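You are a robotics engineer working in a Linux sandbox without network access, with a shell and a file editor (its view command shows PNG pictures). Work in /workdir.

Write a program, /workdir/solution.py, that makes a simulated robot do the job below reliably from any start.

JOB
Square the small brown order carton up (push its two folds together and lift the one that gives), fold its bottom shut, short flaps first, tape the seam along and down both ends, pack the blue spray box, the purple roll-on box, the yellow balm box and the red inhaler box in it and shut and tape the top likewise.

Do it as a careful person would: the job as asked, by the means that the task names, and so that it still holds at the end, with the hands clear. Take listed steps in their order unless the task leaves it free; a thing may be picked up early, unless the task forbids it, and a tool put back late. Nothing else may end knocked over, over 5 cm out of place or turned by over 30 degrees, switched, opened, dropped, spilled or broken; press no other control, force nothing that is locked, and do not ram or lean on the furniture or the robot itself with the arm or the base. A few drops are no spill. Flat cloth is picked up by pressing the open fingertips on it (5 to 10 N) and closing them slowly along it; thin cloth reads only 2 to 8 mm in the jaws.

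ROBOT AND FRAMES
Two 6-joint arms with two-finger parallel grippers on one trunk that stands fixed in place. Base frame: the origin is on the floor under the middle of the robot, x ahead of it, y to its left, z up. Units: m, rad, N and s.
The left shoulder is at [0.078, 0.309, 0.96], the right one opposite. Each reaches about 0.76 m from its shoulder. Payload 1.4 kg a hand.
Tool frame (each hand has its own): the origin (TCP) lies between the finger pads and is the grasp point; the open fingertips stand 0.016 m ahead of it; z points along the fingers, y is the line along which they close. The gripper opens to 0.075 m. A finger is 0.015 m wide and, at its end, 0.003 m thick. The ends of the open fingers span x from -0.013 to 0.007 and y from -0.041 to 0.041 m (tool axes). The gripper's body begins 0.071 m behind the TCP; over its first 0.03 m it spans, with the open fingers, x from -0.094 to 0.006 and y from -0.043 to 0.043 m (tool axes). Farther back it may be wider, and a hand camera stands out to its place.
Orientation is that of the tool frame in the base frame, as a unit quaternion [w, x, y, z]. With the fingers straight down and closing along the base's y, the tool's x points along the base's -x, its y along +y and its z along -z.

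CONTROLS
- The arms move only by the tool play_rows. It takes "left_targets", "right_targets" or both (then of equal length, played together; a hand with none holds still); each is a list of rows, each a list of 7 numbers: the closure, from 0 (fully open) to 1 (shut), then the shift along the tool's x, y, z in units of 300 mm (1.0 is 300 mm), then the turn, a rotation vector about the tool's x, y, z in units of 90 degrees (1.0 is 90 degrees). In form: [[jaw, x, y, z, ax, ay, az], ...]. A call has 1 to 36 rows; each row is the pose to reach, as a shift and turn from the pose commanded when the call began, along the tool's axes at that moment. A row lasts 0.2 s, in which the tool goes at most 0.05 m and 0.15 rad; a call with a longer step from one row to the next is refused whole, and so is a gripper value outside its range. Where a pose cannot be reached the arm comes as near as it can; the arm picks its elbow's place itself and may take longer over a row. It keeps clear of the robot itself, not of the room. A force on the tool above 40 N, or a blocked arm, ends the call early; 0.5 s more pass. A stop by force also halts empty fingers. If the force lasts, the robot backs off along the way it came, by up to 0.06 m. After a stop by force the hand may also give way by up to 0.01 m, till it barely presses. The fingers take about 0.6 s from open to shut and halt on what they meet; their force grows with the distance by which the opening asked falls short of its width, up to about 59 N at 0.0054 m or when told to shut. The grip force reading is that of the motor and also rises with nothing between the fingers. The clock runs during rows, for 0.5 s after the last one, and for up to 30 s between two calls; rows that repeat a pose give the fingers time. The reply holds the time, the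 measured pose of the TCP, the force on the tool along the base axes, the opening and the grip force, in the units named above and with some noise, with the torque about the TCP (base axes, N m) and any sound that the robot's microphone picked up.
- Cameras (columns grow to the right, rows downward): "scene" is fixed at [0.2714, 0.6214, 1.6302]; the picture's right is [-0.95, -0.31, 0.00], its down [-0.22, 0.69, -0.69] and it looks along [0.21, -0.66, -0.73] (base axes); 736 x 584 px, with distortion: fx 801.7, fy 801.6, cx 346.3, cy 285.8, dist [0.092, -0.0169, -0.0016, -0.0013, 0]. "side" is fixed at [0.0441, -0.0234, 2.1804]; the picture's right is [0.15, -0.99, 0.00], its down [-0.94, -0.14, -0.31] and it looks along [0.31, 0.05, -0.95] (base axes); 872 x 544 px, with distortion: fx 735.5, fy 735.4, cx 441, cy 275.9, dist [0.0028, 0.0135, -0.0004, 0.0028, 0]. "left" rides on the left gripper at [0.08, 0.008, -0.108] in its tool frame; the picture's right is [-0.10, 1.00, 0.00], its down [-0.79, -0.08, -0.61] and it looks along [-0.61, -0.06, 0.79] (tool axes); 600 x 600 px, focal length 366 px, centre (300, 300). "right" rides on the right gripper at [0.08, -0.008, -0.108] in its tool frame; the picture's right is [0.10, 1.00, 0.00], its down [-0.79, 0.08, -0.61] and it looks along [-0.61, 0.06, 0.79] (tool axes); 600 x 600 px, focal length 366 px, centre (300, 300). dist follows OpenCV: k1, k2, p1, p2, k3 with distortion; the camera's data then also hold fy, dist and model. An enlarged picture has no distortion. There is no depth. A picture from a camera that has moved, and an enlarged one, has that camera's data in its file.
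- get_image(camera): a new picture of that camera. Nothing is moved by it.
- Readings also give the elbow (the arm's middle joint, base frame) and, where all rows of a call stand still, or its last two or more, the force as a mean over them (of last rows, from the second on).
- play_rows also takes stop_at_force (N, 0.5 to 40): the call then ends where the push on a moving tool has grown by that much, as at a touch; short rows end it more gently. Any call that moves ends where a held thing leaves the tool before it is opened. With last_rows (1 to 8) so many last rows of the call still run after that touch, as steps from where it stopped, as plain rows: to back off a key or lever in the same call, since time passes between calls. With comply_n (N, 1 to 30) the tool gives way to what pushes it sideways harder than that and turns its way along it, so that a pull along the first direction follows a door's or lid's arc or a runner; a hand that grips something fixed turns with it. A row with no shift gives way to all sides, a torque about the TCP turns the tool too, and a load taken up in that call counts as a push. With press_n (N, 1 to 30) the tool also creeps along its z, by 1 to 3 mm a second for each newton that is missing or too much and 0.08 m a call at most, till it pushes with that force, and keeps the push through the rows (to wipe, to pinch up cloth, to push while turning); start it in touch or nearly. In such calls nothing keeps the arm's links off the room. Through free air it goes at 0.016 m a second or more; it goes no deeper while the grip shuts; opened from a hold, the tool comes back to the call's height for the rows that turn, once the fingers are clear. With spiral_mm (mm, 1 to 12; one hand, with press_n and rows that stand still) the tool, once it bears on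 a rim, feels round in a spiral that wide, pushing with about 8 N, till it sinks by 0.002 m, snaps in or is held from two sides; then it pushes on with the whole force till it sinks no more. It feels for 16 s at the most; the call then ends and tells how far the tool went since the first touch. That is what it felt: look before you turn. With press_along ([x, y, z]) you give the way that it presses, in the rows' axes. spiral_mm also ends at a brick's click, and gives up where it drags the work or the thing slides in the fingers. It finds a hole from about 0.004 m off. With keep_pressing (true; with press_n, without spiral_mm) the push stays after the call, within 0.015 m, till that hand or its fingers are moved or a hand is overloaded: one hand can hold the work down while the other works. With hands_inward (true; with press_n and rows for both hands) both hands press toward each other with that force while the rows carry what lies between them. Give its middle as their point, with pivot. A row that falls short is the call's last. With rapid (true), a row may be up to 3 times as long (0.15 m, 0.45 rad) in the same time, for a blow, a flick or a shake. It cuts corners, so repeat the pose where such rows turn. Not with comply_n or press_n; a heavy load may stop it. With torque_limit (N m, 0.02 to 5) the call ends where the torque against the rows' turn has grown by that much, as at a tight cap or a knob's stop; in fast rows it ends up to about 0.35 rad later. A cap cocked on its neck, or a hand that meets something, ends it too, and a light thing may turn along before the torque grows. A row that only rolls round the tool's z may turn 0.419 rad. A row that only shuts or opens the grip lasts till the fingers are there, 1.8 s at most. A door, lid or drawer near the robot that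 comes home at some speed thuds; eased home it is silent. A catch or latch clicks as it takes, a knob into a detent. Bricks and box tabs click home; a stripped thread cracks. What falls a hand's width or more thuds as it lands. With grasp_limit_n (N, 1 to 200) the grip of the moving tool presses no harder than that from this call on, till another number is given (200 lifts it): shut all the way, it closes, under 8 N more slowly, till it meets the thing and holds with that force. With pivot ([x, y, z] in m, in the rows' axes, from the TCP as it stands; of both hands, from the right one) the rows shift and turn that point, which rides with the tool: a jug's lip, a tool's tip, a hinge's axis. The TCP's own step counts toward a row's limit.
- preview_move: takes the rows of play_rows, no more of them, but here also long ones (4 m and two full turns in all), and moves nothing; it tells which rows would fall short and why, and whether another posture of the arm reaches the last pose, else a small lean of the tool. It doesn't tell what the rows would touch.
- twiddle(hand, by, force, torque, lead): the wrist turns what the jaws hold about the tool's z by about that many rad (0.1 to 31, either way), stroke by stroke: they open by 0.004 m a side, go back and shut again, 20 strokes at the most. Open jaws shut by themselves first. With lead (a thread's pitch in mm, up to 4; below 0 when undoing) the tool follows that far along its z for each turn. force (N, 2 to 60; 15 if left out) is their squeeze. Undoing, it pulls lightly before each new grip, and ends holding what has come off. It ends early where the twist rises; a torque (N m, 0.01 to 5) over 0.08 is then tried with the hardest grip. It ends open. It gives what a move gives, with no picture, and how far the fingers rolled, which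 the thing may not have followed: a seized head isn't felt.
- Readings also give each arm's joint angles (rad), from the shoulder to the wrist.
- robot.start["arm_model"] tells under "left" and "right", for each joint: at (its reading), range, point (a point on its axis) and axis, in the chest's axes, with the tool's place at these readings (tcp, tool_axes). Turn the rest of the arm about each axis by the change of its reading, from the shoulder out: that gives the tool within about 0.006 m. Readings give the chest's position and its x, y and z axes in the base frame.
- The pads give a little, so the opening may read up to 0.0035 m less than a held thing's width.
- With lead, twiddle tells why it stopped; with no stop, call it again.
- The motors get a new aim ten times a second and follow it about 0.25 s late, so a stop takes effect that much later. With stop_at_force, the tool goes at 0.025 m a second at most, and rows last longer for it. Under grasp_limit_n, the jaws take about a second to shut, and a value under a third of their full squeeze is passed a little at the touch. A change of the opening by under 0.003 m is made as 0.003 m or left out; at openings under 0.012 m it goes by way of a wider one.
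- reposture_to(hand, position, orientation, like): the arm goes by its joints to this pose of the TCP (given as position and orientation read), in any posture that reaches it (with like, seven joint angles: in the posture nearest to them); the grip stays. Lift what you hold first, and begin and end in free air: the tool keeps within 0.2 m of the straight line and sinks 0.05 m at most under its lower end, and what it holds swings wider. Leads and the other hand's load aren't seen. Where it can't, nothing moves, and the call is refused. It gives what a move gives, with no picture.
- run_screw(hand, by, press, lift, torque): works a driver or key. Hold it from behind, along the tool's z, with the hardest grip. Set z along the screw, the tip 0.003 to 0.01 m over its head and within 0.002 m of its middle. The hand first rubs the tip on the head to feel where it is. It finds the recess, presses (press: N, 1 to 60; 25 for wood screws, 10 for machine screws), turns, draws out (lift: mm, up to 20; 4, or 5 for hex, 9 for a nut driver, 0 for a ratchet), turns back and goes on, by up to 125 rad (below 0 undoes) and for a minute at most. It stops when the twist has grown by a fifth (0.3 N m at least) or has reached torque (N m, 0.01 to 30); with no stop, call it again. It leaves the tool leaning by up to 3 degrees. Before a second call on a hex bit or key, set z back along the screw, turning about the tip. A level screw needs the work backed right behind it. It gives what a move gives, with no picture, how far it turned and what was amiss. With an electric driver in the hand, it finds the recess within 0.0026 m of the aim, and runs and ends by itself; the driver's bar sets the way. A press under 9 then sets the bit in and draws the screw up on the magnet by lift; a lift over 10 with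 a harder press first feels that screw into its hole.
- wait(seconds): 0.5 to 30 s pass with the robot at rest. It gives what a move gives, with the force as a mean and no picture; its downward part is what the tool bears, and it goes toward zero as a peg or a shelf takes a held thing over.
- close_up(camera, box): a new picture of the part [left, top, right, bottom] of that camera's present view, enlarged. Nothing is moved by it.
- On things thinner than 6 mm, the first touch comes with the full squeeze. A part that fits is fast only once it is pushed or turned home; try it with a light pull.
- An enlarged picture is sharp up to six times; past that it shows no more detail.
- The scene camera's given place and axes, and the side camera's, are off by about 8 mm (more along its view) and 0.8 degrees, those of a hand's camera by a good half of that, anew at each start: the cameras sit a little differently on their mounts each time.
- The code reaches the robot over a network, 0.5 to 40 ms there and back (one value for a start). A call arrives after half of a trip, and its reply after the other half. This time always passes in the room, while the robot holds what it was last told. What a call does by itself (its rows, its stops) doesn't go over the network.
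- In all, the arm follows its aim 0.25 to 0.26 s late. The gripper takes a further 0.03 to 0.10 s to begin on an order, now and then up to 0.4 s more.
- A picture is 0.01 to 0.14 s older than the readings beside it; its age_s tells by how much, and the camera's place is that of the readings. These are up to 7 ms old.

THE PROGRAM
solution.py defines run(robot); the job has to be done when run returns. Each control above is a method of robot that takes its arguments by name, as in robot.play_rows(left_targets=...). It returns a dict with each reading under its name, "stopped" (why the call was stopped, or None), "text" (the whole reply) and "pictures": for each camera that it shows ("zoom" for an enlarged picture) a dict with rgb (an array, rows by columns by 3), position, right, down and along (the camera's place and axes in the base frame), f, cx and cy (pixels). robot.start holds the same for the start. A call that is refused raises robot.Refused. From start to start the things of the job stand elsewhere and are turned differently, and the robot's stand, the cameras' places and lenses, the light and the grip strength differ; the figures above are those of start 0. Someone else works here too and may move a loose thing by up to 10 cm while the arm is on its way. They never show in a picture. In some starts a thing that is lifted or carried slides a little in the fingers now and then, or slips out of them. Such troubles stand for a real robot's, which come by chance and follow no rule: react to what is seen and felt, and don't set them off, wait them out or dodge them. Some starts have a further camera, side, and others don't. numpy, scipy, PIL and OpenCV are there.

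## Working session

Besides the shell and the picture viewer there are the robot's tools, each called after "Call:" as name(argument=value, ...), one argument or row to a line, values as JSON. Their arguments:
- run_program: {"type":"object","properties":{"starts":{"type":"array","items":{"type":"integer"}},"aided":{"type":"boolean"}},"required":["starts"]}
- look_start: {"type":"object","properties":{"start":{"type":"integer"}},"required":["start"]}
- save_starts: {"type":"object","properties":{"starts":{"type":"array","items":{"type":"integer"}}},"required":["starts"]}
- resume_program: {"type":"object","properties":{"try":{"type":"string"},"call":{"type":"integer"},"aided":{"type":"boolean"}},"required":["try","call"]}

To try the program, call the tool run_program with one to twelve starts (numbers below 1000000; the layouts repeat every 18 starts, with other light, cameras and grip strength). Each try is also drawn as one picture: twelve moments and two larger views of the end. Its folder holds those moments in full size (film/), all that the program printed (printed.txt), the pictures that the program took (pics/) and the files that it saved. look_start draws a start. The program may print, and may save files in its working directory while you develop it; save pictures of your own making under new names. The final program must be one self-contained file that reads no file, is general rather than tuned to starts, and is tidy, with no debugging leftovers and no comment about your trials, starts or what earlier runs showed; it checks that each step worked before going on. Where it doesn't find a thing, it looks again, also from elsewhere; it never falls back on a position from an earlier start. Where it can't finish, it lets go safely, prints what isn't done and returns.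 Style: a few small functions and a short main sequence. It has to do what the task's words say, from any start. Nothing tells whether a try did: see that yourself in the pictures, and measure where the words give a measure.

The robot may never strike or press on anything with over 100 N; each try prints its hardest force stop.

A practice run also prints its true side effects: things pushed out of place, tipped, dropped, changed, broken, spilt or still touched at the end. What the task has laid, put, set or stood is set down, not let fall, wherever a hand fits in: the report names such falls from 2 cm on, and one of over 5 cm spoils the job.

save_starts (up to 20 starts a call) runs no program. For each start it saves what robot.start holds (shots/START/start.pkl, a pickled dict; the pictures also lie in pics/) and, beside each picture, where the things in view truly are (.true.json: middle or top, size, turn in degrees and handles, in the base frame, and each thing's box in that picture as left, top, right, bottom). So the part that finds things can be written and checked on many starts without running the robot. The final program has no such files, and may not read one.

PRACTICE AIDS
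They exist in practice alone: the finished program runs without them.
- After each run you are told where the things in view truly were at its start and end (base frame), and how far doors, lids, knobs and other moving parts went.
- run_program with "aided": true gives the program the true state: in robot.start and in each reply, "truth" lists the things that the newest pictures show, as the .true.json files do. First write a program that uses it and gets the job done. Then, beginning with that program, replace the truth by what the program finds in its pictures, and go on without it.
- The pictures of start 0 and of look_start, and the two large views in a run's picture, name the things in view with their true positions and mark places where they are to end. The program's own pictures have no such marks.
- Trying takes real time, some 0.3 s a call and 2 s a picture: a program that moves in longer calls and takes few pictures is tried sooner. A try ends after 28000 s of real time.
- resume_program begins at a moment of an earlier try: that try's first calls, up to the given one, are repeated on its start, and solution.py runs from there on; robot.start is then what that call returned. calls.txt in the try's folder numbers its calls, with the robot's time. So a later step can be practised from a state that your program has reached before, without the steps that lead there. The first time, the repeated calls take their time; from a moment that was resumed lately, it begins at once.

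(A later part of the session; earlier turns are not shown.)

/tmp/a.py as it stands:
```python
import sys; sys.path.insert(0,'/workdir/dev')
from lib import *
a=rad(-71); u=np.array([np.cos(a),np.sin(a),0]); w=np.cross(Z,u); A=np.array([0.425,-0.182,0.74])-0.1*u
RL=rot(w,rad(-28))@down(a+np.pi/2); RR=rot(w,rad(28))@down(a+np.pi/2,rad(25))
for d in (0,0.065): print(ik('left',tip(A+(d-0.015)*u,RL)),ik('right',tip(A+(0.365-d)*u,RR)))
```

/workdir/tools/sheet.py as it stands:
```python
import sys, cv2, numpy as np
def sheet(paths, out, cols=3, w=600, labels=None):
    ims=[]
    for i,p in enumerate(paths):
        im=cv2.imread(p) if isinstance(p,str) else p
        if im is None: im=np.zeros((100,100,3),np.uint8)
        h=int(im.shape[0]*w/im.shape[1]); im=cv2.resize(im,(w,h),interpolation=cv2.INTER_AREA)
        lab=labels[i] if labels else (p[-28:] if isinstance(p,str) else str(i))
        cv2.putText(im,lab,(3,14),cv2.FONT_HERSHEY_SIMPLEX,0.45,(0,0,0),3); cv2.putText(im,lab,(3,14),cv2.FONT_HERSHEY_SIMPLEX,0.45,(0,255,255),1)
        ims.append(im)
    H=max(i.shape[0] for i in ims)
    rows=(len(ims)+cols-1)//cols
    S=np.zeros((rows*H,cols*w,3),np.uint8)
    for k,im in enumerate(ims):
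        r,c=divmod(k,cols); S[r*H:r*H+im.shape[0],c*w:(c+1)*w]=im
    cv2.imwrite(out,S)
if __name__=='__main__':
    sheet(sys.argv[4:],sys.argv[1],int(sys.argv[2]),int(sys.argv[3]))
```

```bash
cd /workdir; cat src/p5*.py
```

```text
# ---------------------------------------------------------------------------- sliding, clamping, carrying

TABLE_FRICTION = 0.27
FINGER_ROOTS = np.array([[x, y, -0.05] for x in (0.006, -0.094) for y in (-0.024, 0.024)])
TURN_RATE = {'carton': 200, 'box': 330}    # degrees that a flat thing follows for each metre that it slides


def table_spot(bot, x, y, heading):
    return spot_of(bot.table @ pose([x, y, 0], turn(Z, heading)))


def in_table(bot, spot):
    return spot_of(inverse(bot.table) @ on_table(spot))


def near_spot(a, b, distance, angle):
    return np.linalg.norm(a[:2] - b[:2]) < distance and abs(wrap(a[2] - b[2], 180)) < angle


def footing(bot, spots, size, ignore):
    """For a rectangle at each spot, the gap to other things and how far its middle is on the table."""
    spots = np.asarray(spots)
    u, v = (np.linspace(-side / 2, side / 2, int(side / 0.02) + 2) for side in size[:2])
    rim = np.array([(a, b, 0.005, 1) for a in u for b in v if a in u[[0, -1]] or b in v[[0, len(v) // 2, -1]]])
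    frames = hinge(2, np.radians(spots[..., 2]), spots * [1, 1, 0] + TABLE * Z)
    gap = gap_to_shape(rim @ frames.swapaxes(-1, -2) * [1, 1, 1, 0], others_than(bot, *ignore))
    middle = at(inverse(bot.table), frames[..., :3, 3])[..., :2] - [bot.table_size[0] / 2, 0]
    return gap, (bot.table_size / 2 - np.abs(middle)).min(-1)


def stroke(start, goal, via=None):
    """Spots along a way on the table, turning evenly with the distance."""
    corners = np.array([start[:2]] + ([] if via is None else [via]) + [goal[:2]])
    along = np.r_[0, np.cumsum(np.linalg.norm(np.diff(corners, axis=0), axis=1) + 1e-6)]
    return np.c_[corners, start[2] + wrap(goal[2] - start[2], 180) * along / along[-1]], along[-1]


def can_slide(bot, name, size, spots):
    """Whether the way keeps off other things and on the table, or gets no worse than it begins."""
    fine = np.concatenate([np.linspace(a, b, 7) for a, b in zip(spots, spots[1:])])
    gap, inside = footing(bot, fine, size, (name,))
    return gap.min() > min(gap[0] - 0.002, 0.006) and inside.min() > min(inside[0] - 0.002, 0.045)


def free_ways(bot, name, size, goal):
    """Ways to slide a thing to goal, with a detour where it has to turn much; the best come first."""
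    start = bot.places[name]
    needed = abs(wrap(goal[2] - start[2], 180)) / TURN_RATE['carton' if name == 'carton' else 'box']
    vias = [(start + goal)[:2] / 2 + r * way(a)[:2] for r in (0.03, 0.05, 0.07, 0.1) for a in range(0, 360, 30)]
    ways = sorted((stroke(start, goal, via) for via in [None] + vias), key=lambda w: max(w[1], 3 * needed - 2 * w[1]))
    return (spots for spots, _ in ways[:40 if name == 'carton' else 12] if can_slide(bot, name, size, spots))


def slide_grip(arm, name, size, spots):
    """The best way to press open fingertips on a flat thing all along spots, in its top's frame."""
    if name == 'carton':
        points, swings = [np.array([x, y, 0]) for x in (0, -0.07, 0.07) for y in (0, -0.04)], range(0, 360, 30)
    else:
        points, swings = [0 * X, 0.02 * X, -0.02 * X], [a + b for a in (0, 180) for b in (0, 20, -20, 40, -40, 55, -55)]
    choices = list(itertools.product(points, swings, (0, 12, -12, 24, -24, 36, -36, -48)))
    grips = np.array([tip_at(point, facing(swing, 90 - lean)) for point, swing, lean in choices])
    tops = np.array([on_table(spot, size[2]) for spot in spots])
    scores = arm.rate(tops @ grips[:, None], ignore=(name, 'table'), opening=0.07,
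                      touch=joined([bot_table(arm), block_on_table(spots[0], size)]))
    best = (scores - [0.02 * np.linalg.norm(point) + 5e-5 * abs(lean) for point, _, lean in choices]).argmax()
    return grips[best] if scores[best] > 0.006 else None


def bot_table(arm):
    return arm.bot.obstacles['table']


def slide(arm, name, size, spots, grip, force=11):
    """Drags a flat thing through spots with the fingertips, which are above the first."""
    poses = [on_table(spot, size[2]) @ grip for spot in spots]
    arm.move(shifted(poses[0], 0.008 * Z))
    arm.settle()
    arm.press(-force * Z, poses[0], step=0.004)
    for a, b, T in zip(spots, spots[1:], poses[1:]):
        arm.press(-force * Z + TABLE_FRICTION * force * unit(np.r_[(b - a)[:2], 1e-9]))
        arm.move(T, step=0.012, angle=4)
    arm.press(0 * Z)
    arm.move(arm.raised(poses[-1], 0.03), arm.raised(poses[-1], 0.09))
    del arm.bot.obstacles[name]


def hover(arm, T, opening, height=0.09):
    """Brings a hand above T, and the other one out of its way."""
    other = arm.bot.left if arm.side > 0 else arm.bot.right
    rest(other)
    arm.travel(arm.raised(T, height), opening)


def track_flat_carton(bot, *arms):
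    spot = bot.places['carton']
    middle = np.r_[spot[:2], TABLE]
    views = [bot.look(arm) for arm in arms] + bot.look_fixed(middle, 0.3)
    fit = Fit(bot, lying_carton, spot, [0.02, 0.02, 8], views, ('brown',), 0.03, others_than(bot, 'carton'))
    if fit.quality < 0.55 or fit.support < 80 or (fit.doubt > [0.002, 0.002, 1]).any():
        views.append(look_at(bot.right, middle, distances=(0.3, 0.45), slopes=(50, 85)))
        fit.x = find_flat_carton(bot, views)
    put_flat_carton(bot, fit.x)


def slide_carton(bot, goal, distance, angle):
    """Brings the flat carton near a spot, stroke by stroke."""
    arm = bot.right
    for _ in range(8):
        start = bot.places['carton']
        if near_spot(start, goal, distance, angle):
            return
        grips = ((spots, slide_grip(arm, 'carton', FLAT_CARTON, spots))
                 for spots in free_ways(bot, 'carton', FLAT_CARTON, goal))
        spots, grip = next((found for found in grips if found[1] is not None), (None, None))
        check(grip is not None, 'there is no way to slide the carton')
        hover(arm, on_table(start, FLAT_CARTON[2]) @ grip, 0.07, 0.15)
        track_flat_carton(bot, arm)
        if near_spot(bot.places['carton'], start, 0.01, 3):
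            hover(arm, on_table(start, FLAT_CARTON[2]) @ grip, 0.07, 0.06)
            slide(arm, 'carton', FLAT_CARTON, spots, grip)
            put_flat_carton(bot, spots[-1])
            arm.move(arm.raised(arm.goal, 0.08))
            track_flat_carton(bot, arm)
    check(near_spot(bot.places['carton'], goal, 2 * distance, 2 * angle), 'the carton does not follow the hand')


def shift_carton_aside(bot):
    """Makes room in the middle of the table by sliding the carton toward the tape gun."""
    spots = np.array([table_spot(bot, 0.105, y, -90) for y in np.arange(-0.25, 0.1, 0.005)])
    gap, _ = footing(bot, spots, FLAT_CARTON, ('carton',) + BOXES)
    slide_carton(bot, spots[(gap > 0.02).argmax()], 0.015, 5)


class Clamp:
    """Both hands' shut fingertips on the two ends of a thing's x axis, which rolls between them.

    frames are the thing's poses along the way and rolls how far it has rolled at each.
    """

    def __init__(self, bot, name, contact, frames, rolls, size):
        self.bot, self.frames, self.paths, self.signs, self.score = bot, np.array(frames), {}, {}, 1
        toward_left = 1 if frames[0][1, 0] > 0 else -1
        for arm in bot.arms:
            sign = self.signs[arm] = -arm.side * toward_left
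            tools, costs = clamp_tools(sign, tuple(contact), tuple(rolls))
            options = self.frames @ tools
            scores = arm.rate(options, ignore=(name,), opening=0, touch=blocks((frames[0], size)))
            best = (np.minimum(scores, 0.012) - costs - (scores < 0.004)).argmax()
            self.paths[arm], self.score = options[best], min(self.score, min(scores[best], 0.012) - costs[best] / 2)
            if scores[best] < 0.004:
                self.score = -1
                return

    def outside(self, index, distance):
        return {arm: shifted(path[index], distance * self.signs[arm] * self.frames[index][:3, 0])
                for arm, path in self.paths.items()}

    def hover(self, height):
        for arm, T in self.outside(0, 0.012).items():
            arm.travel(arm.raised(T, height), 0)

    def squeeze(self, index, force, lift=0, **how):
        """Pushes toward the other hand's tips, since the soft arms would else slip past each other."""
        left, right = self.bot.arms
        axis = self.frames[index][:3, :3] @ self.frames[max(index - 1, 0)][:3, :3].T @ unit(
            at(right.place, TIP) - at(left.place, TIP))
        self.bot.move({arm: [path[index]] for arm, path in self.paths.items()}, **how,
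                      pushes={arm: (lift / 2 * Z - force * arm.side * axis, TIP) for arm in self.paths})

    def play(self, force, weight, height):
        self.bot.move({arm: [T] for arm, T in self.outside(0, 0.012).items()}, step=0.015)
        self.bot.settle(*self.paths)
        self.bot.move({arm: [T] for arm, T in self.outside(0, 0.002).items()}, step=0.004)
        self.squeeze(0, force, step=0.003)
        for index in range(1, len(self.frames)):
            self.squeeze(index, force, weight * (index < len(self.frames) - 1), step=0.008, angle=4)
        self.squeeze(len(self.frames) - 1, 0, step=0.003)
        self.bot.move({arm: [T, arm.raised(T, height)] for arm, T in self.outside(-1, 0.014).items()}, step=0.015)


@functools.cache
def clamp_tools(sign, contact, rolls):
    """Ways to hold a tool against one end, in the thing's frames, and what speaks against each."""
    point, tools, costs = np.array(contact) * [sign, 1, 1], [], []
    for lean, spin in itertools.product((35, 45, 57), (-115, -90, -60, -30, 0, 30, 60, 90, 115)):
        R = facing(90 + 90 * sign, 90 - lean, spin)
        ahead = -sign * R[0]
        tip = np.array([-0.001, 0, 0.016]) + [0.007, 0.003, 0] * np.clip(5 * ahead, -1, 1)
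        if ((FINGER_ROOTS - tip) @ ahead).max() < -0.018:
            for follow, start in itertools.product((1, 0.7, 0.4), range(-75, 46, 15)):
                tools.append([tip_at(point, turn(X, start + (follow - 1) * roll) @ R, tip) for roll in rolls])
                costs.append(0.008 * (1 - follow) + 1e-4 * abs(lean - 45))
    return np.array(tools), np.array(costs)


def stood_up(spots):
    """Where flat boxes come to stand when they are rolled to their right."""
    return spots + (BOX[1] + BOX[2]) / 2 * way(spots[..., 2] - 90)


def room_to_stand(bot, colour, spots):
    gap, inside = footing(bot, stood_up(spots), BOX, (colour,))
    return (gap > 0.006) & (inside > 0.04)


def tumbling(bot, colour, spot):
    """The better of the two ways to stand a flat box on a long side: the clamp and where it ends."""
    found, size, rolls = [], box_size(True), (0, 15, 35, 55, 75, 90)
    spots = np.array([spot, spot + [0, 0, 180]])
    for spot in spots[room_to_stand(bot, colour, spots)]:
        start = on_table(spot, size[2] / 2)
        frames = [shifted(turned(start, start[:3, 0], roll, at(start, -size / 2 * [0, 1, 1])), 0.003 * (0 < roll < 90) * Z)
                  for roll in rolls]
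        found.append((Clamp(bot, colour, (size[0] / 2, 0.022, -0.002), frames, rolls, size), stood_up(spot)))
    return max(found, key=lambda way_up: way_up[0].score, default=(None, None))


def tumble(bot, colour):
    start = bot.places[colour]
    tumbling(bot, colour, start)[0].hover(0.1)
    track_box(bot, colour, *bot.arms)
    if not (bot.flat[colour] and near_spot(bot.places[colour], start, 0.01, 6)):
        return
    clamp, end = tumbling(bot, colour, bot.places[colour])
    check(clamp and clamp.score > 0, 'the %s box cannot be stood up where it is' % colour)
    clamp.hover(0.06)
    clamp.play(4.5, 1.2, 0.06)
    put_box(bot, colour, end, False)
    track_box(bot, colour, *bot.arms)


def slide_box(bot, arm, colour, spots, grip):
    size = box_size(True)
    hover(arm, on_table(spots[0], size[2]) @ grip, 0.07)
    track_box(bot, colour, arm)
    if bot.flat[colour] and near_spot(bot.places[colour], spots[0], 0.006, 5):
        hover(arm, on_table(spots[0], size[2]) @ grip, 0.07, 0.06)
        slide(arm, colour, size, spots, grip)
        put_box(bot, colour, spots[-1], True)
        track_box(bot, colour, arm)


def slide_to_tumble(bot, colour, wanted):
    """A short slide to where a flat box can be stood up well, as the details for slide_box."""
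    start, size = bot.places[colour], box_size(True)
    goals = np.array([table_spot(bot, x, y, 0)[:2].tolist() + [heading] for x in np.arange(0.05, 0.3, 0.02)
                      for y in np.arange(-0.1, 0.32, 0.02) for heading in range(30, 151, 15)])
    length = np.maximum(np.linalg.norm((goals - start)[:, :2], axis=1), np.abs(wrap(goals[:, 2] - start[2], 180)) / TURN_RATE['box'])
    goals = goals[np.argsort(0.4 * length + np.linalg.norm(goals[:, :2] - [0.38, -0.02], axis=1) + np.abs(goals[:, 2] - 90) / 500)]
    gap, _ = footing(bot, goals, size + [0.04, 0, 0], (colour,))
    goals = goals[(gap > 0.006) & np.any([room_to_stand(bot, colour, goals + [0, 0, flip]) for flip in (0, 180)], 0)]
    ways = (next(free_ways(bot, colour, size, goal), None) for goal in goals[:150])
    for spots in itertools.islice((spots for spots in ways if spots is not None), 12):
        clamp, _ = tumbling(bot, colour, spots[-1])
        for arm in bot.arms if clamp and clamp.score > wanted else ():
            grip = slide_grip(arm, colour, size, spots)
            if grip is not None:
                return arm, colour, spots, grip


def slide_apart(bot, colour):
    """A slide that takes a flat box farther from its neighbours, as the details for slide_box."""
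    start, size = bot.places[colour], box_size(True)
    goals = np.array([start + length * way(heading) for length in (0.03, 0.06, 0.1) for heading in range(0, 360, 20)])
    gap, _ = footing(bot, np.r_[goals, [start]], size, (colour,))
    for k in np.argsort(-gap):
        spots = stroke(start, goals[k % len(goals)])[0]
        for arm in bot.arms if gap[k] > gap[-1] + 0.012 and can_slide(bot, colour, size, spots) else ():
            grip = slide_grip(arm, colour, size, spots)
            if grip is not None:
                return arm, colour, spots, grip


def box_grips(choices, depth):
    return np.array([tip_at([offset * np.cos(np.radians(flip)), 0, BOX[2] - depth], facing(flip, 90 - lean))
                     for flip, offset, lean in choices])


def carry_grip(arm, colour, *spots):
    """The best grip on a standing box that serves at all spots: its score, pose and opening."""
    choices = list(itertools.product((0, 180), (0, -0.02, 0.02), (0, 10, -10, 20, 30, 40, 48)))
    grips, found = box_grips(choices, 0.03), []
    options = np.array([on_table(spot, lift) for spot in spots for lift in (0, 0.04)]) @ grips[:, None]
    costs = np.array([0.05 * abs(offset) + 4e-5 * abs(lean) for _, offset, lean in choices])
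    for opening in (0.06, 0.048):
        scores = np.minimum(arm.rate(options, ignore=(colour,), opening=opening), 0.008)
        best = (scores - costs - (scores < 0.001)).argmax()
        found.append((scores[best], grips[best], opening))
    return max(found, key=lambda grip: grip[0] + grip[2] / 4)


def pick_box(bot, arm, colour, grip, opening, lift):
    """Grips and lifts a standing box; false if it is not where it was."""
    start = bot.places[colour]
    hover(arm, on_table(start) @ grip, opening)
    track_box(bot, colour, arm)
    if bot.flat[colour] or not near_spot(bot.places[colour], start, 0.01, 6):
        return False
    T = on_table(np.r_[bot.places[colour][:2], start[2] + wrap(bot.places[colour][2] - start[2], 180)]) @ grip
    arm.travel(arm.raised(T, 0.045), ignore=(colour,))
    arm.settle()
    arm.move(T, step=0.008)
    arm.settle(rounds=1)
    arm.set_jaws(0, grasp_limit_n=30)
    arm.opening = 0
    check(abs(arm.reading('opening') - 0.034) < 0.005, 'the %s box was not gripped' % colour)
    del bot.obstacles[colour]
    cells = np.array(list(itertools.product((-0.05, -0.017, 0.017, 0.05), [0], (0.018, 0.041, 0.064))))
    arm.cargo = np.c_[at(inverse(grip), cells), np.full(len(cells), 0.02)]
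    arm.weight = (1.2 * Z, at(inverse(grip), BOX[2] / 2 * Z))
    arm.move(arm.raised(T, 0.03), arm.raised(T, lift), step=0.015)
    return True


def let_go(arm, opening):
    arm.weight, arm.cargo = (0 * Z, TIP), arm.cargo[:0]
    arm.move()
    arm.set_jaws(opening)


def carry_box(bot, arm, colour, goal, grip, opening):
    if not pick_box(bot, arm, colour, grip, opening, 0.1):
        return
    T = on_table(goal) @ grip
    arm.travel(arm.raised(T, 0.1))
    arm.move(arm.raised(T, 0.03), shifted(T, 0.01 * Z), step=0.015)
    arm.settle()
    arm.move(shifted(T, -0.002 * Z), step=0.003)
    let_go(arm, opening)
    put_box(bot, colour, goal, False)
    arm.move(arm.raised(T, 0.04), arm.raised(T, 0.09), step=0.015)
    track_box(bot, colour, arm)


def carry_to_any(bot, arm, colour, goals, then=None, margin=0.025):
    """The first goal to which the arm can carry a box, and from which then could take it."""
    start = bot.places[colour]
    if carry_grip(arm, colour, start)[0] < 0.001:
        return None
    gap, inside = footing(bot, goals, BOX, (colour,))
    for spot in np.array(goals)[(gap > margin) & (inside > 0.05)][:40]:
        if then is None or carry_grip(then, colour, spot)[0] > 0.007:
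            for goal in (spot, spot + [0, 0, 180]):
                score, grip, opening = carry_grip(arm, colour, start, goal)
                if score > 0.001:
                    return arm, colour, goal, grip, opening


def store_depth(bot):
    """How far in on the table the boxes wait to be packed."""
    return np.clip(at(inverse(bot.table), bot.right.shoulder)[0] + 0.58, 0.345, 0.415)


def stored(bot, colour):
    x, y, _ = in_table(bot, bot.places[colour])
    return not bot.flat[colour] and x > store_depth(bot) - 0.03 and y < 0.03


def next_box_move(bot, colours):
    """What to do next to get one of these boxes standing at the back of the table."""
    store = [table_spot(bot, store_depth(bot) + x, y, 0) for x in (0, 0.025) for y in np.arange(-0.24, 0.01, 0.01)]
    middle = [table_spot(bot, x, y, heading) for x in np.arange(0.08, 0.26, 0.03)
              for y in np.arange(-0.1, 0.4, 0.03) for heading in (0, 30, -30)]
    middle.sort(key=lambda spot: np.linalg.norm(spot[:2] - [0.37, -0.02]))
    colours = sorted(colours, key=lambda colour: bot.places[colour][1])
    standing, flat = [c for c in colours if not bot.flat[c]], [c for c in colours if bot.flat[c]]
    for colour in standing:
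        yield carry_box, carry_to_any(bot, bot.right, colour, store, margin=0.03)
    for colour in standing:
        yield carry_box, carry_to_any(bot, bot.left, colour, middle, bot.right)
    for wanted in (0.007, 0.002):
        for colour in flat:
            clamp, _ = tumbling(bot, colour, bot.places[colour])
            yield tumble, clamp and clamp.score > wanted - 0.002 and (colour,)
        for colour in flat:
            yield slide_box, slide_to_tumble(bot, colour, wanted)
    for colour in flat[::-1]:
        yield slide_box, slide_apart(bot, colour)


def store_boxes(bot):
    """Stands all boxes up at the back of the table, out of the carton's way."""
    for _ in range(30):
        colours = [colour for colour in BOXES if not stored(bot, colour)]
        if not colours:
            return
        action, details = next((move for move in next_box_move(bot, colours) if move[1]), (None, None))
        check(action, 'there is no way to move the boxes')
        action(bot, *details)
    raise Trouble('the boxes could not be stood aside')
```

```bash
cd /workdir; cat src/p6*.py src/p9*.py src/harness.py x/a.py
```

```text
# ---------------------------------------------------------------------------- squaring the carton

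def free_spot_near(bot, ideal, size, inside, gap=0.012):
    """The spot nearest to ideal where the carton is that far on the table and off other things."""
    shifts = np.array(sorted(itertools.product(np.arange(-0.15, 0.151, 0.005), repeat=2), key=np.linalg.norm))
    spots = ideal + np.c_[shifts, np.zeros(len(shifts))]
    gaps, insides = footing(bot, spots, size, ('carton',))
    return spots[np.minimum(np.minimum(gaps - gap, insides - inside), 0).argmax()]


def bring_carton_back(bot):
    slide_carton(bot, free_spot_near(bot, [0.385, -0.21, -105], FLAT_CARTON, 0.115), 0.012, 5)
    bot.fold = 2


def front_wall(bot):
    """The frame on the table under the middle of the wall that the carton lies on."""
    return on_table(bot.places['carton']) @ pose(-WIDE / 2 * way(bot.fold)[0] * X)


def lying_spot(front, fold):
    return spot_of(front @ pose(WIDE / 2 * way(fold)[0] * X))


def put_lying_carton(bot, spot, fold):
    bot.places['carton'], bot.fold, bot.obstacles['carton'] = spot, fold, lying_carton(spot, fold)


def track_lying_carton(bot, *arms):
    """Finds where the carton lies on its front wall, and how far it is open."""
    front, fits = front_wall(bot), []
    middle = at(front, 0.05 * Z)
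    views = [bot.look(arm) for arm in arms] + bot.look_fixed(middle, 0.28)
    for wider in (False, True):
        if wider:
            views.append(look_at(bot.right, middle, distances=(0.33, 0.45), slopes=(35, 80)))
        for fold in (5, 30, 55, 80, 105) if wider else (bot.fold,):
            fits.append(Fit(bot, lambda x: lying_carton(x[:3], x[3]), np.r_[lying_spot(front, fold), fold], [0.02, 0.02, 8, 15],
                            views, ('brown',), 0.05 if wider else 0.03, others_than(bot, 'carton')))
        fit = max(fits, key=lambda fit: fit.support)
        if fit.quality > 0.55 and fit.support > 80 and (fit.doubt < [0.002, 0.002, 1, 2]).all():
            return put_lying_carton(bot, fit.x[:3], fit.x[3])
    raise Trouble('the lying carton is not clearly seen')


def right_fold(fold):
    """Where the right fold is in the front wall's frame."""
    return LONG / 2 * X + CARD * Z + WIDE * way(fold)[[0, 2, 1]]


def fold_tool(arm, front, points, leans, spins, offset=TIP, opening=0, touch=()):
    """Poses that bring the fingertips to points, leaning away from the carton."""
    choices = list(itertools.product(leans, spins, (0, 12, 22, 32) if arm.side > 0 else (12, 22)))
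    options = [[front @ tip_at(point, turn(Z, spin) @ turn(Y, lean) @ facing(90, 90 - tilt), offset) for point in points]
               for lean, spin, tilt in choices]
    costs = [1e-4 * (abs(lean - leans[0]) + abs(spin) + tilt) for lean, spin, tilt in choices]
    return arm.choose(options, costs, ignore=('carton', 'table'), opening=opening,
                      touch=joined([arm.bot.obstacles['table'], *touch]))


def feel_table(arm, T, outward):
    """Brings the fingertips down on the table a little outward of T; gives T at the height felt."""
    beside = shifted(T, 0.015 * outward)
    arm.travel(arm.raised(shifted(beside, 0.01 * outward), 0.035), 0)
    arm.move(shifted(beside, 0.012 * Z))
    arm.settle()
    arm.press(-3 * Z, shifted(beside, -0.002 * Z), step=0.003)
    return shifted(T, (arm.place - T)[2, 3] * Z)


def back_left_fold(bot):
    """The left fingertips become a stop for the left fold."""
    front = front_wall(bot)
    leaning = lying_carton(lying_spot(front, 103), 103)
    stop = fold_tool(bot.left, front, [-LONG / 2 * X], (-52, -47), (15, -15, 30, -30), touch=[leaning])[0]
    stop = feel_table(bot.left, stop, -front[:3, 0])
    bot.left.press(-2 * Z, shifted(stop, -0.006 * front[:3, 0]), step=0.003)
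    return stop


def push_folds(bot, height):
    """Pushes the folds together and lifts the right one, whose fingertip starts at height."""
    (left, right), front, folds = bot.arms, front_wall(bot), (2, 10, 20, 30, 45, 60)
    u, lifts = front[:3, 0], fold_tool(right, front, [right_fold(fold) for fold in folds], (30, 22), (15, -15, 30, -30))
    stop = back_left_fold(bot)
    level = feel_table(right, shifted(lifts[0], -right_fold(2)[2] * Z), u)
    lifts = {fold: shifted(T, ((level - lifts[0])[2, 3] + height) * Z) for fold, T in zip(folds, lifts)}
    right.press(0 * Z, shifted(lifts[2], 0.015 * u), shifted(lifts[2], 0.008 * u), step=0.003)
    right.settle(tolerance=0.0007)

    def push(fold, force):
        bot.move({left: [stop], right: [lifts[fold]]}, step=0.005, angle=3, pushes={
            left: (force * u - 3 * Z, TIP), right: (-force * (u + np.tan(np.radians(0.55 * (fold - 2))) * Z), TIP)})

    for fold, force in ((2, 3), (2, 8), (2, 13), (2, 18), (10, 19), (20, 17), (30, 13)):
        push(fold, force)
    gives = np.linalg.norm(at(right.place, TIP) - at(left.place, TIP)) < LONG + WIDE - 0.002
    for fold, force in ((45, 9), (60, 7), (45, 3)) if gives else ((20, 13), (10, 13), (2, 8)):
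        push(fold, force)
    away = {left: shifted(stop, -0.04 * u + 0.003 * Z), right: shifted(right.goal, 0.06 * u)}
    bot.move({arm: [T, arm.raised(T, 0.06)] for arm, T in away.items()}, step=0.012,
             pushes={arm: (0 * Z, TIP) for arm in bot.arms})
    put_lying_carton(bot, lying_spot(front, 25 if gives else 2), 25 if gives else 2)


def overfold(bot, seconds):
    """Takes the walls far past square and holds them there, since their creases spring back.

    The right fingers straddle the right fold. Past square they press it down, and the left
    hand gets out of the way.
    """
    (left, right), front, opening = bot.arms, front_wall(bot), 0.02
    folds = [bot.fold] + [fold for fold in (40, 55, 70, 85) if fold > bot.fold + 5] + [100, 112, 124, 135]
    points = [right_fold(fold) - 0.018 * X + (CARD + np.interp(fold, (60, 90), (0.004, 0))) * Z for fold in folds]
    upper_tip = TIP + opening / 2 * Y
    path = fold_tool(right, front, points, (30, 38, 22), (0, 15, -15), upper_tip, opening)
    u, stop = front[:3, 0], back_left_fold(bot)
    right.travel(shifted(path[0], 0.02 * u + 0.03 * Z), opening)
    right.move(shifted(path[0], 0.01 * u + 0.002 * Z), step=0.008)
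    right.settle()
    for fold, T in zip(folds, path):
        inward, down = np.interp(fold, (85, 100, 112), (4, 3, 2)), np.interp(fold, (70, 100, 112, 135), (0, 9, 8, 2))
        backing = (stop, inward * u - 3 * Z) if fold < 105 else (shifted(stop, -0.002 * (fold - 85) * u + 0.006 * Z), 0 * Z)
        bot.move({left: [backing[0]], right: [T]}, step=0.006,
                 pushes={left: (backing[1], TIP), right: (-inward * u - down * Z, upper_tip)})
    left.move(left.raised(shifted(left.goal, -0.04 * u), 0.08))
    for _ in range(seconds // 10):
        bot.wait(10)
    right.press(0 * Z, *path[-2:-5:-1], point=upper_tip, step=0.01)
    right.move(right.raised(shifted(path[-4], 0.05 * u), 0.04), step=0.012)
    put_lying_carton(bot, lying_spot(front, 85), 85)


def square_carton(bot):
    heights, times = [0.008, 0.0095, 0.007, 0.011], [20, 40, 80, 120, 120]
    while bot.fold < 87 and heights and times:
        if bot.fold < 10:
            push_folds(bot, heights.pop(0))
        else:
            overfold(bot, times.pop(0))
        bot.wait(2)
        track_lying_carton(bot, *bot.arms)
    check(82 < bot.fold < 98, 'the carton does not stay square')



# ---------------------------------------------------------------------------- the job

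STEPS = [('get its bearings', calibrate), ('find the things', survey), ('slide the carton aside', shift_carton_aside),
         ('stand the boxes aside', store_boxes), ('bring the carton back', bring_carton_back),
         ('square the carton', square_carton)]


def run(robot):
    bot = Bot(robot)
    for name, step in STEPS:
        step(bot)


# ======================= development harness =======================
import pickle, time, traceback, sys, os
np.set_printoptions(precision=3, suppress=True, linewidth=200)
TR, NOW, SEEN = {}, {}, []
class Spy:
    def __init__(s, robot, n=0): s.r, s.n, s.start, s.Refused = robot, n, robot.start, robot.Refused; s.note(robot.start)
    def note(s, r):
        if r.get('truth'):
            NOW.clear(); NOW.update({t['name'].replace('small brown order ', '').replace('carton ', ''): t for t in r['truth']}); TR.update(NOW)
    def __getattr__(s, name):
        def f(**kw):
            r = getattr(s.r, name)(**kw); s.n += 1; s.note(r)
            extra = [l[:150] for l in r['text'].split('\n') if name in ('play_rows', 'wait') and not l.startswith(('t:', 'left_', 'right_', 'chest', 'stops so far', 'left joints allow', 'right joints allow', 'truth', 'heard: rip'))]
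            if extra: print('   NOTE', s.n, extra)
            return r
        return f
def lite(v):
    v = pickle.loads(pickle.dumps(vars(v))); v['masks'] = {}; v['rgb'] = v['rgb'].clip(0, 255).round().astype(np.uint8); return v
def unlite(d):
    v = View.__new__(View); vars(v).update(d); v.rgb = v.rgb.astype(np.float32); return v
def dump(bot, name, quiet=False, **kw):
    d = {k: v for k, v in vars(bot).items() if k not in ('robot', 'readings', 'arms', 'left', 'right', 'fixed')}
    pickle.dump(dict(bot=d, arms=[{k: v for k, v in vars(a).items() if k != 'bot'} for a in bot.arms], fixed={k: lite(v) for k, v in bot.fixed.items()}, n=bot.robot.n, tr=TR, kw=kw,
                     readings={k: v for k, v in bot.readings.items() if k not in ('pictures', 'truth')}), open(f'st_{name}.pkl', 'wb'))
    if not quiet: print('== state', name, 'call', bot.robot.n, 't=%.0f' % bot.readings['t'])
def restore(robot, path):
    d = pickle.load(open(path, 'rb')); bot = Bot.__new__(Bot); vars(bot).update(d['bot']); TR.update(d['tr']); bot.robot = Spy(robot, d['n']) if robot else None; bot.readings = d['readings']
    bot.arms = bot.left, bot.right = Arm.__new__(Arm), Arm.__new__(Arm)
    for a, s in zip(bot.arms, d['arms']): vars(a).update(s); a.bot = bot
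    bot.fixed = {k: unlite(v) for k, v in d['fixed'].items()}; bot.kw = d['kw']
    return bot
def overlay(view, shape, place=None, col=(255, 0, 0), im=None):
    im = view.rgb[..., ::-1].clip(0, 255).astype(np.uint8).copy() if im is None else im
    for p in outline(shape, view, view.place if place is None else place, None, 0.004)[2]: cv2.circle(im, (int(round(p[0])), int(round(p[1]))), 1, col, -1)
    return im
def flaps():
    c = NOW.get('carton', {})
    return 'T %s yaw %s tilt %s ' % (c.get('centre'), c.get('yaw'), c.get('tilt')) + ' '.join('%s%.0f' % (''.join(w[0] for w in k.split()), v['now']) for k, v in sorted(NOW.items()) if 'now' in v and abs(v['now']) > 2.5 and k != 'back wall')
def show(bot, tag='', arms=None):
    print(bot.robot.n, tag, ' | '.join('%s e%s%s F%s op%.1f' % (a.name[0], (d[:3] * 1000).round(0), np.degrees(d[3:]).round(0), a.reading('contact_force').round(0), a.reading('opening') * 1000) for a in arms or bot.arms for d in [difference(a.goal, a.place)]).replace('. ', ' ').replace('.]', ']').replace('  ', ' '))
def snap(bot, tag, target, radius=0.18, save=True):
    views = bot.look_fixed(np.asarray(target), radius); show(bot, tag); print('     ', flaps())
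    if save:
        for v in views: cv2.imwrite(f'my_{bot.robot.n:04d}_{tag}_{v.camera}.jpg', v.rgb[..., ::-1].clip(0, 255).astype(np.uint8))
_view = Bot.view
def _logged(self, *a):
    v = _view(self, *a); SEEN.append(v); v.n = self.robot.n; v.truth = dict(NOW); del SEEN[:-40]; return v
Bot.view = _logged
def keep_views(name, count):
    pickle.dump([lite(v) for v in SEEN[-count:]], open(f'views_{name}.pkl', 'wb'))
AFTER = {}
def run(robot):
    first = 0
    if FROM: bot = restore(robot, '/workdir/runs/%s/st_%s.pkl' % FROM); first = int(FROM[1]) if FROM[1].isdigit() else len(STEPS)
    else: bot = Bot(Spy(robot))
    try:
        for k, (name, step) in list(enumerate(STEPS))[first:TO]:
            t = time.time(); (attempt(bot, step) if 'attempt' in globals() else step(bot)); print('done', k, name, 'real %.0fs' % (time.time() - t))
            if step.__name__ in AFTER: AFTER[step.__name__](bot)
            dump(bot, str(k + 1))
        if 'extra' in globals(): extra(bot)
    except Exception:
        print('FAILED at call', bot.robot.n, [f'{f.name}:{f.lineno}' for f in traceback.extract_tb(sys.exc_info()[2])][1:], repr(sys.exc_info()[1])[:300]); keep_views('fail', 10); dump(bot, 'fail')
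def _cal(bot):
    k = TR.get('carton')
    if k: print('  carton err', (bot.places['carton'] - np.r_[(np.array(k['centre']) + 0.075 * way(k['yaw']))[:2], k['yaw']]) * [1000, 1000, 1])
    print('  fixed', list(bot.fixed), 'offs', *[np.degrees(a.offsets).round(1) for a in bot.arms])
def truth_errors(bot):
    for name, t in TR.items():
        key = 'gun' if name == 'red tape gun' else name.split()[0]
        if key in bot.places and ('box' in name or key in ('gun', 'leaflet')):
            e = bot.places[key] - np.r_[t['centre'][:2], t['yaw']]; print('  %s[%.0f %.0f %.0f]' % (key, e[0] * 1000, e[1] * 1000, wrap(e[2], 90)), '' if key not in bot.flat or bot.flat[key] == (t['centre'][2] < 0.77) else 'WRONG-FLAT', end='')
    print()
def _sur(bot):
    keep_views('survey', 8); print('  table', spot_of(bot.table), bot.table_size); truth_errors(bot)
def _cal0(bot): keep_views('cal',20); _cal(bot)
AFTER.update(calibrate=_cal0, survey=_sur)

def logged(name):
    f = globals()[name]
    def g(bot, *a, **k):
        t = time.time(); r = f(bot, *a, **k); c = next((x for x in a if isinstance(x, str)), None)
        print(' ', bot.robot.n, name, *[x.name for x in a if isinstance(x, Arm)], c, c and bot.places[c], c and 'flat' * bot.flat[c], '%.0fs' % (time.time() - t)); dump(bot, 'c%d' % bot.robot.n, quiet=True); return r
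    globals()[name] = g
for _n in ('carry_box', 'slide_box', 'tumble'): logged(_n)
AFTER.update(shift_carton_aside=_cal, store_boxes=truth_errors)

def after(name, f):
    g = globals()[name]
    def h(*a, **k):
        r = g(*a, **k); f(*a, **k); return r
    h.__name__ = name; globals()[name] = h
def _ly(bot, *a):
    k = NOW.get('carton') or TR.get('carton'); w = NOW.get('left wall') or NOW.get('right wall') or {}
    if k: print('  %d lying: fold %.1f (true %s) err' % (bot.robot.n, bot.fold, w.get('now')), ((spot_of(front_wall(bot)) - np.r_[k['centre'][:2], k['yaw']]) * [1000, 1000, 1]).round(0), 'at', bot.places['carton'])
after('track_lying_carton', _ly)
LOG=[]
def boxinfo(c):
    t=next((v for k,v in NOW.items() if k.startswith(c)),None); return t
_sq=Clamp.squeeze; _in=Clamp.__init__; _tu=tumble; CUR=[None,0]
def tumble(bot,c):
    CUR[0]=c; CUR[1]+=1
    if CUR[1]>6: raise RuntimeError('enough')
    _tu(bot,c)
def sq(self,index,force,*a,**k):
    _sq(self,index,force,*a,**k); bot=self.bot; F=self.frames[index]
    v=bot.view(bot.robot.close_up(camera='scene',box=np.r_[bot.fixed['scene'].project(F[:3,3])-[100,80],bot.fixed['scene'].project(F[:3,3])+[100,80]].astype(int).tolist())['pictures']['zoom'],'scene'); t=boxinfo(CUR[0])
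    cv2.imwrite(f'my_{bot.robot.n:04d}.jpg', v.rgb[..., ::-1].clip(0,255).astype(np.uint8))
    R=self.frames[0][:3,:3]
    LOG.append('%d i%d '%(bot.robot.n,index)+' '.join('%s%s'%(a.name[0],((at(a.place,TIP)-at(a.goal,TIP))@R*1000).round(0)) for a in bot.arms)+(' box %s yaw %.0f tilt %s'%(((t['centre']-F[:3,3])@R*1000).round(0),wrap(t['yaw']-heading_of(F[:3,0]),90),t.get('tilt')) if t else ''))
    open('log.txt','w').write('\n'.join(LOG))
Clamp.squeeze=sq
```

```bash
cd /workdir; head -18 runs/071_start3/log.txt; echo; head -24 runs/071_start9/log.txt; ls runs/071_start3 | head -80
```

```text
143 i0 l[-2. -2.  4.] r[ 3. -4.  3.] box [ 0. -3. -0.] yaw 0 tilt 90
145 i1 l[-9. -2. 10.] r[ 18. -13.  26.] box [  1.   1. -14.] yaw 0 tilt 90
147 i2 l[-12.  -4.  13.] r[17. -1. 16.] box [  1.  13. -24.] yaw 0 tilt 90
149 i3 l[-14.  -0.  13.] r[18. -8. 18.] box [  1.  27. -30.] yaw 0 tilt 90
151 i4 l[-15.  -3.  13.] r[17. -3. 14.] box [  1.  43. -30.] yaw 0 tilt 90
153 i5 l[-16.   1.  10.] r[15. -3.  9.] box [  1.  54. -24.] yaw 0 tilt 90
155 i5 l[-6. -2.  8.] r[ 7. -3.  8.] box [  1.  54. -24.] yaw 0 tilt 90
175 i0 l[-1. -1.  1.] r[ 3. -4.  5.] box [ 1. -3. -0.] yaw -0 tilt 90
177 i1 l[-7. -4.  8.] r[ 15. -10.  20.] box [  2.   2. -14.] yaw 1 tilt 90
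179 i2 l[-12.  -3.  10.] r[17. -3. 16.] box [  2.  13. -24.] yaw 1 tilt 90
181 i3 l[-14.  -1.  13.] r[16. -4. 14.] box [  2.  28. -30.] yaw 1 tilt 90
183 i4 l[-14.   0.  10.] r[15. -3. 13.] box [  2.  43. -30.] yaw 1 tilt 90
185 i5 l[-15.   3.   7.] r[13. -1.  9.] box [  2.  54. -24.] yaw 1 tilt 90
187 i5 l[-6. -1.  8.] r[ 6. -2.  7.] box [  2.  54. -24.] yaw 1 tilt 90
207 i0 l[-1.  1.  2.] r[ 3. -2.  3.] box [ 2. -4. -0.] yaw -0 tilt 90
209 i1 l[-7. -6. 12.] r[ 17. -10.  22.] box [  3.  -0. -14.] yaw -1 tilt 90
211 i2 l[-11.  -5.  12.] r[17. -2. 16.] box [  3.  11. -24.] yaw -1 tilt 90
213 i3 l[-12.  -1.  12.] r[16. -4. 16.] box [  3.  25. -30.] yaw -1 tilt 90

147 i0 l[-3. -3.  5.] r[2. 2. 2.] box [-1. -3.  1.] yaw 0 tilt 90
149 i1 l[-3. -7.  4.] r[ 2. -7.  4.] box [-0. -8.  0.] yaw 1 tilt 109
151 i2 l[-3. -7.  5.] r[ 3. -4.  4.] box [ 0. -4.  1.] yaw 0 tilt 132
153 i3 l[-3. -7.  3.] r[ 3. -6.  3.] box [1. 0. 0.] yaw 0 tilt 163
155 i4 l[-3. -6.  3.] r[ 3. -7.  3.] box [-0. -6.  1.] yaw 0 tilt 164
157 i5 l[-2. -4.  3.] r[ 3. -6.  3.] box [ 0. -8.  2.] yaw 0 tilt 173
159 i5 l[ 0. -6.  3.] r[ 1. -5.  2.] box [  0. -11.   0.] yaw 1 tilt 179
223 i0 l[-2. -1.  3.] r[ 3. -3.  3.] box [ 0. -4.  1.] yaw 0 tilt 90
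225 i1 l[-2. -7.  4.] r[ 3. -8.  3.] box [ 0. -6. -1.] yaw 0 tilt 110
227 i2 l[-2. -4.  5.] r[ 4. -9.  3.] box [ 2. -3.  0.] yaw 2 tilt 135
229 i3 l[-3. -4.  6.] r[ 3. -6.  2.] box [ 2.  3. -3.] yaw 2 tilt 165
231 i4 l[-4. -5.  7.] r[ 3. -4.  0.] box [ 1.  2. -5.] yaw 0 tilt 179
233 i5 l[-3. -3. 11.] r[ 3. -4.  6.] box [1. 4. 3.] yaw 1 tilt 167
235 i5 l[ 1. -3.  9.] r[ 0. -3.  4.] box [ 1. 16.  0.] yaw 1 tilt 178
299 i0 l[-3. -4.  6.] r[ 2. -4.  4.] box [-1. -3. -0.] yaw 0 tilt 90
301 i1 l[-3. -7.  6.] r[ 2. -7.  6.] box [-1. -4.  0.] yaw 0 tilt 112
303 i2 l[-2. -7.  2.] r[ 2. -4.  3.] box [-0. -0.  0.] yaw -1 tilt 134
305 i3 l[-3. -5.  4.] r[ 2. -4.  5.] box [-0.  7. -5.] yaw -2 tilt 175
307 i4 l[-3. -5.  4.] r[ 3. -4.  6.] box [-0. -1. -6.] yaw 0 tilt 180
309 i5 l[-3. -4.  3.] r[ 3. -2.  5.] box [-0.  7.  1.] yaw -1 tilt 178
311 i5 l[ 1. -3.  3.] r[ 1. -1.  4.] box [-0.  8.  0.] yaw -1 tilt 180calls.txt
film
film.png
log.txt
my_0143.jpg
my_0145.jpg
my_0147.jpg
my_0149.jpg
my_0151.jpg
my_0153.jpg
my_0155.jpg
my_0175.jpg
my_0177.jpg
my_0179.jpg
my_0181.jpg
my_0183.jpg
my_0185.jpg
my_0187.jpg
my_0207.jpg
my_0209.jpg
my_0211.jpg
my_0213.jpg
my_0215.jpg
my_0217.jpg
my_0219.jpg
my_0239.jpg
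my_0241.jpg
my_0243.jpg
my_0245.jpg
my_0247.jpg
my_0249.jpg
my_0251.jpg
my_0271.jpg
my_0273.jpg
my_0275.jpg
my_0277.jpg
my_0279.jpg
my_0281.jpg
my_0283.jpg
my_0303.jpg
my_0305.jpg
my_0307.jpg
my_0309.jpg
my_0311.jpg
my_0313.jpg
my_0315.jpg
pics
printed.txt
solution.py
st_1.pkl
st_2.pkl
st_3.pkl
st_c107.pkl
st_c128.pkl
st_c160.pkl
st_c192.pkl
st_c224.pkl
st_c256.pkl
st_c288.pkl
st_c320.pkl
st_fail.pkl
views_cal.pkl
views_fail.pkl
views_survey.pkl
```

```bash
cd /workdir; python3 tools/sheet.py v/a.png 2 600 runs/071_start3/my_0143.jpg runs/071_start3/my_0145.jpg runs/071_start3/my_0147.jpg runs/071_start3/my_0151.jpg
```

```text
(no output)
```

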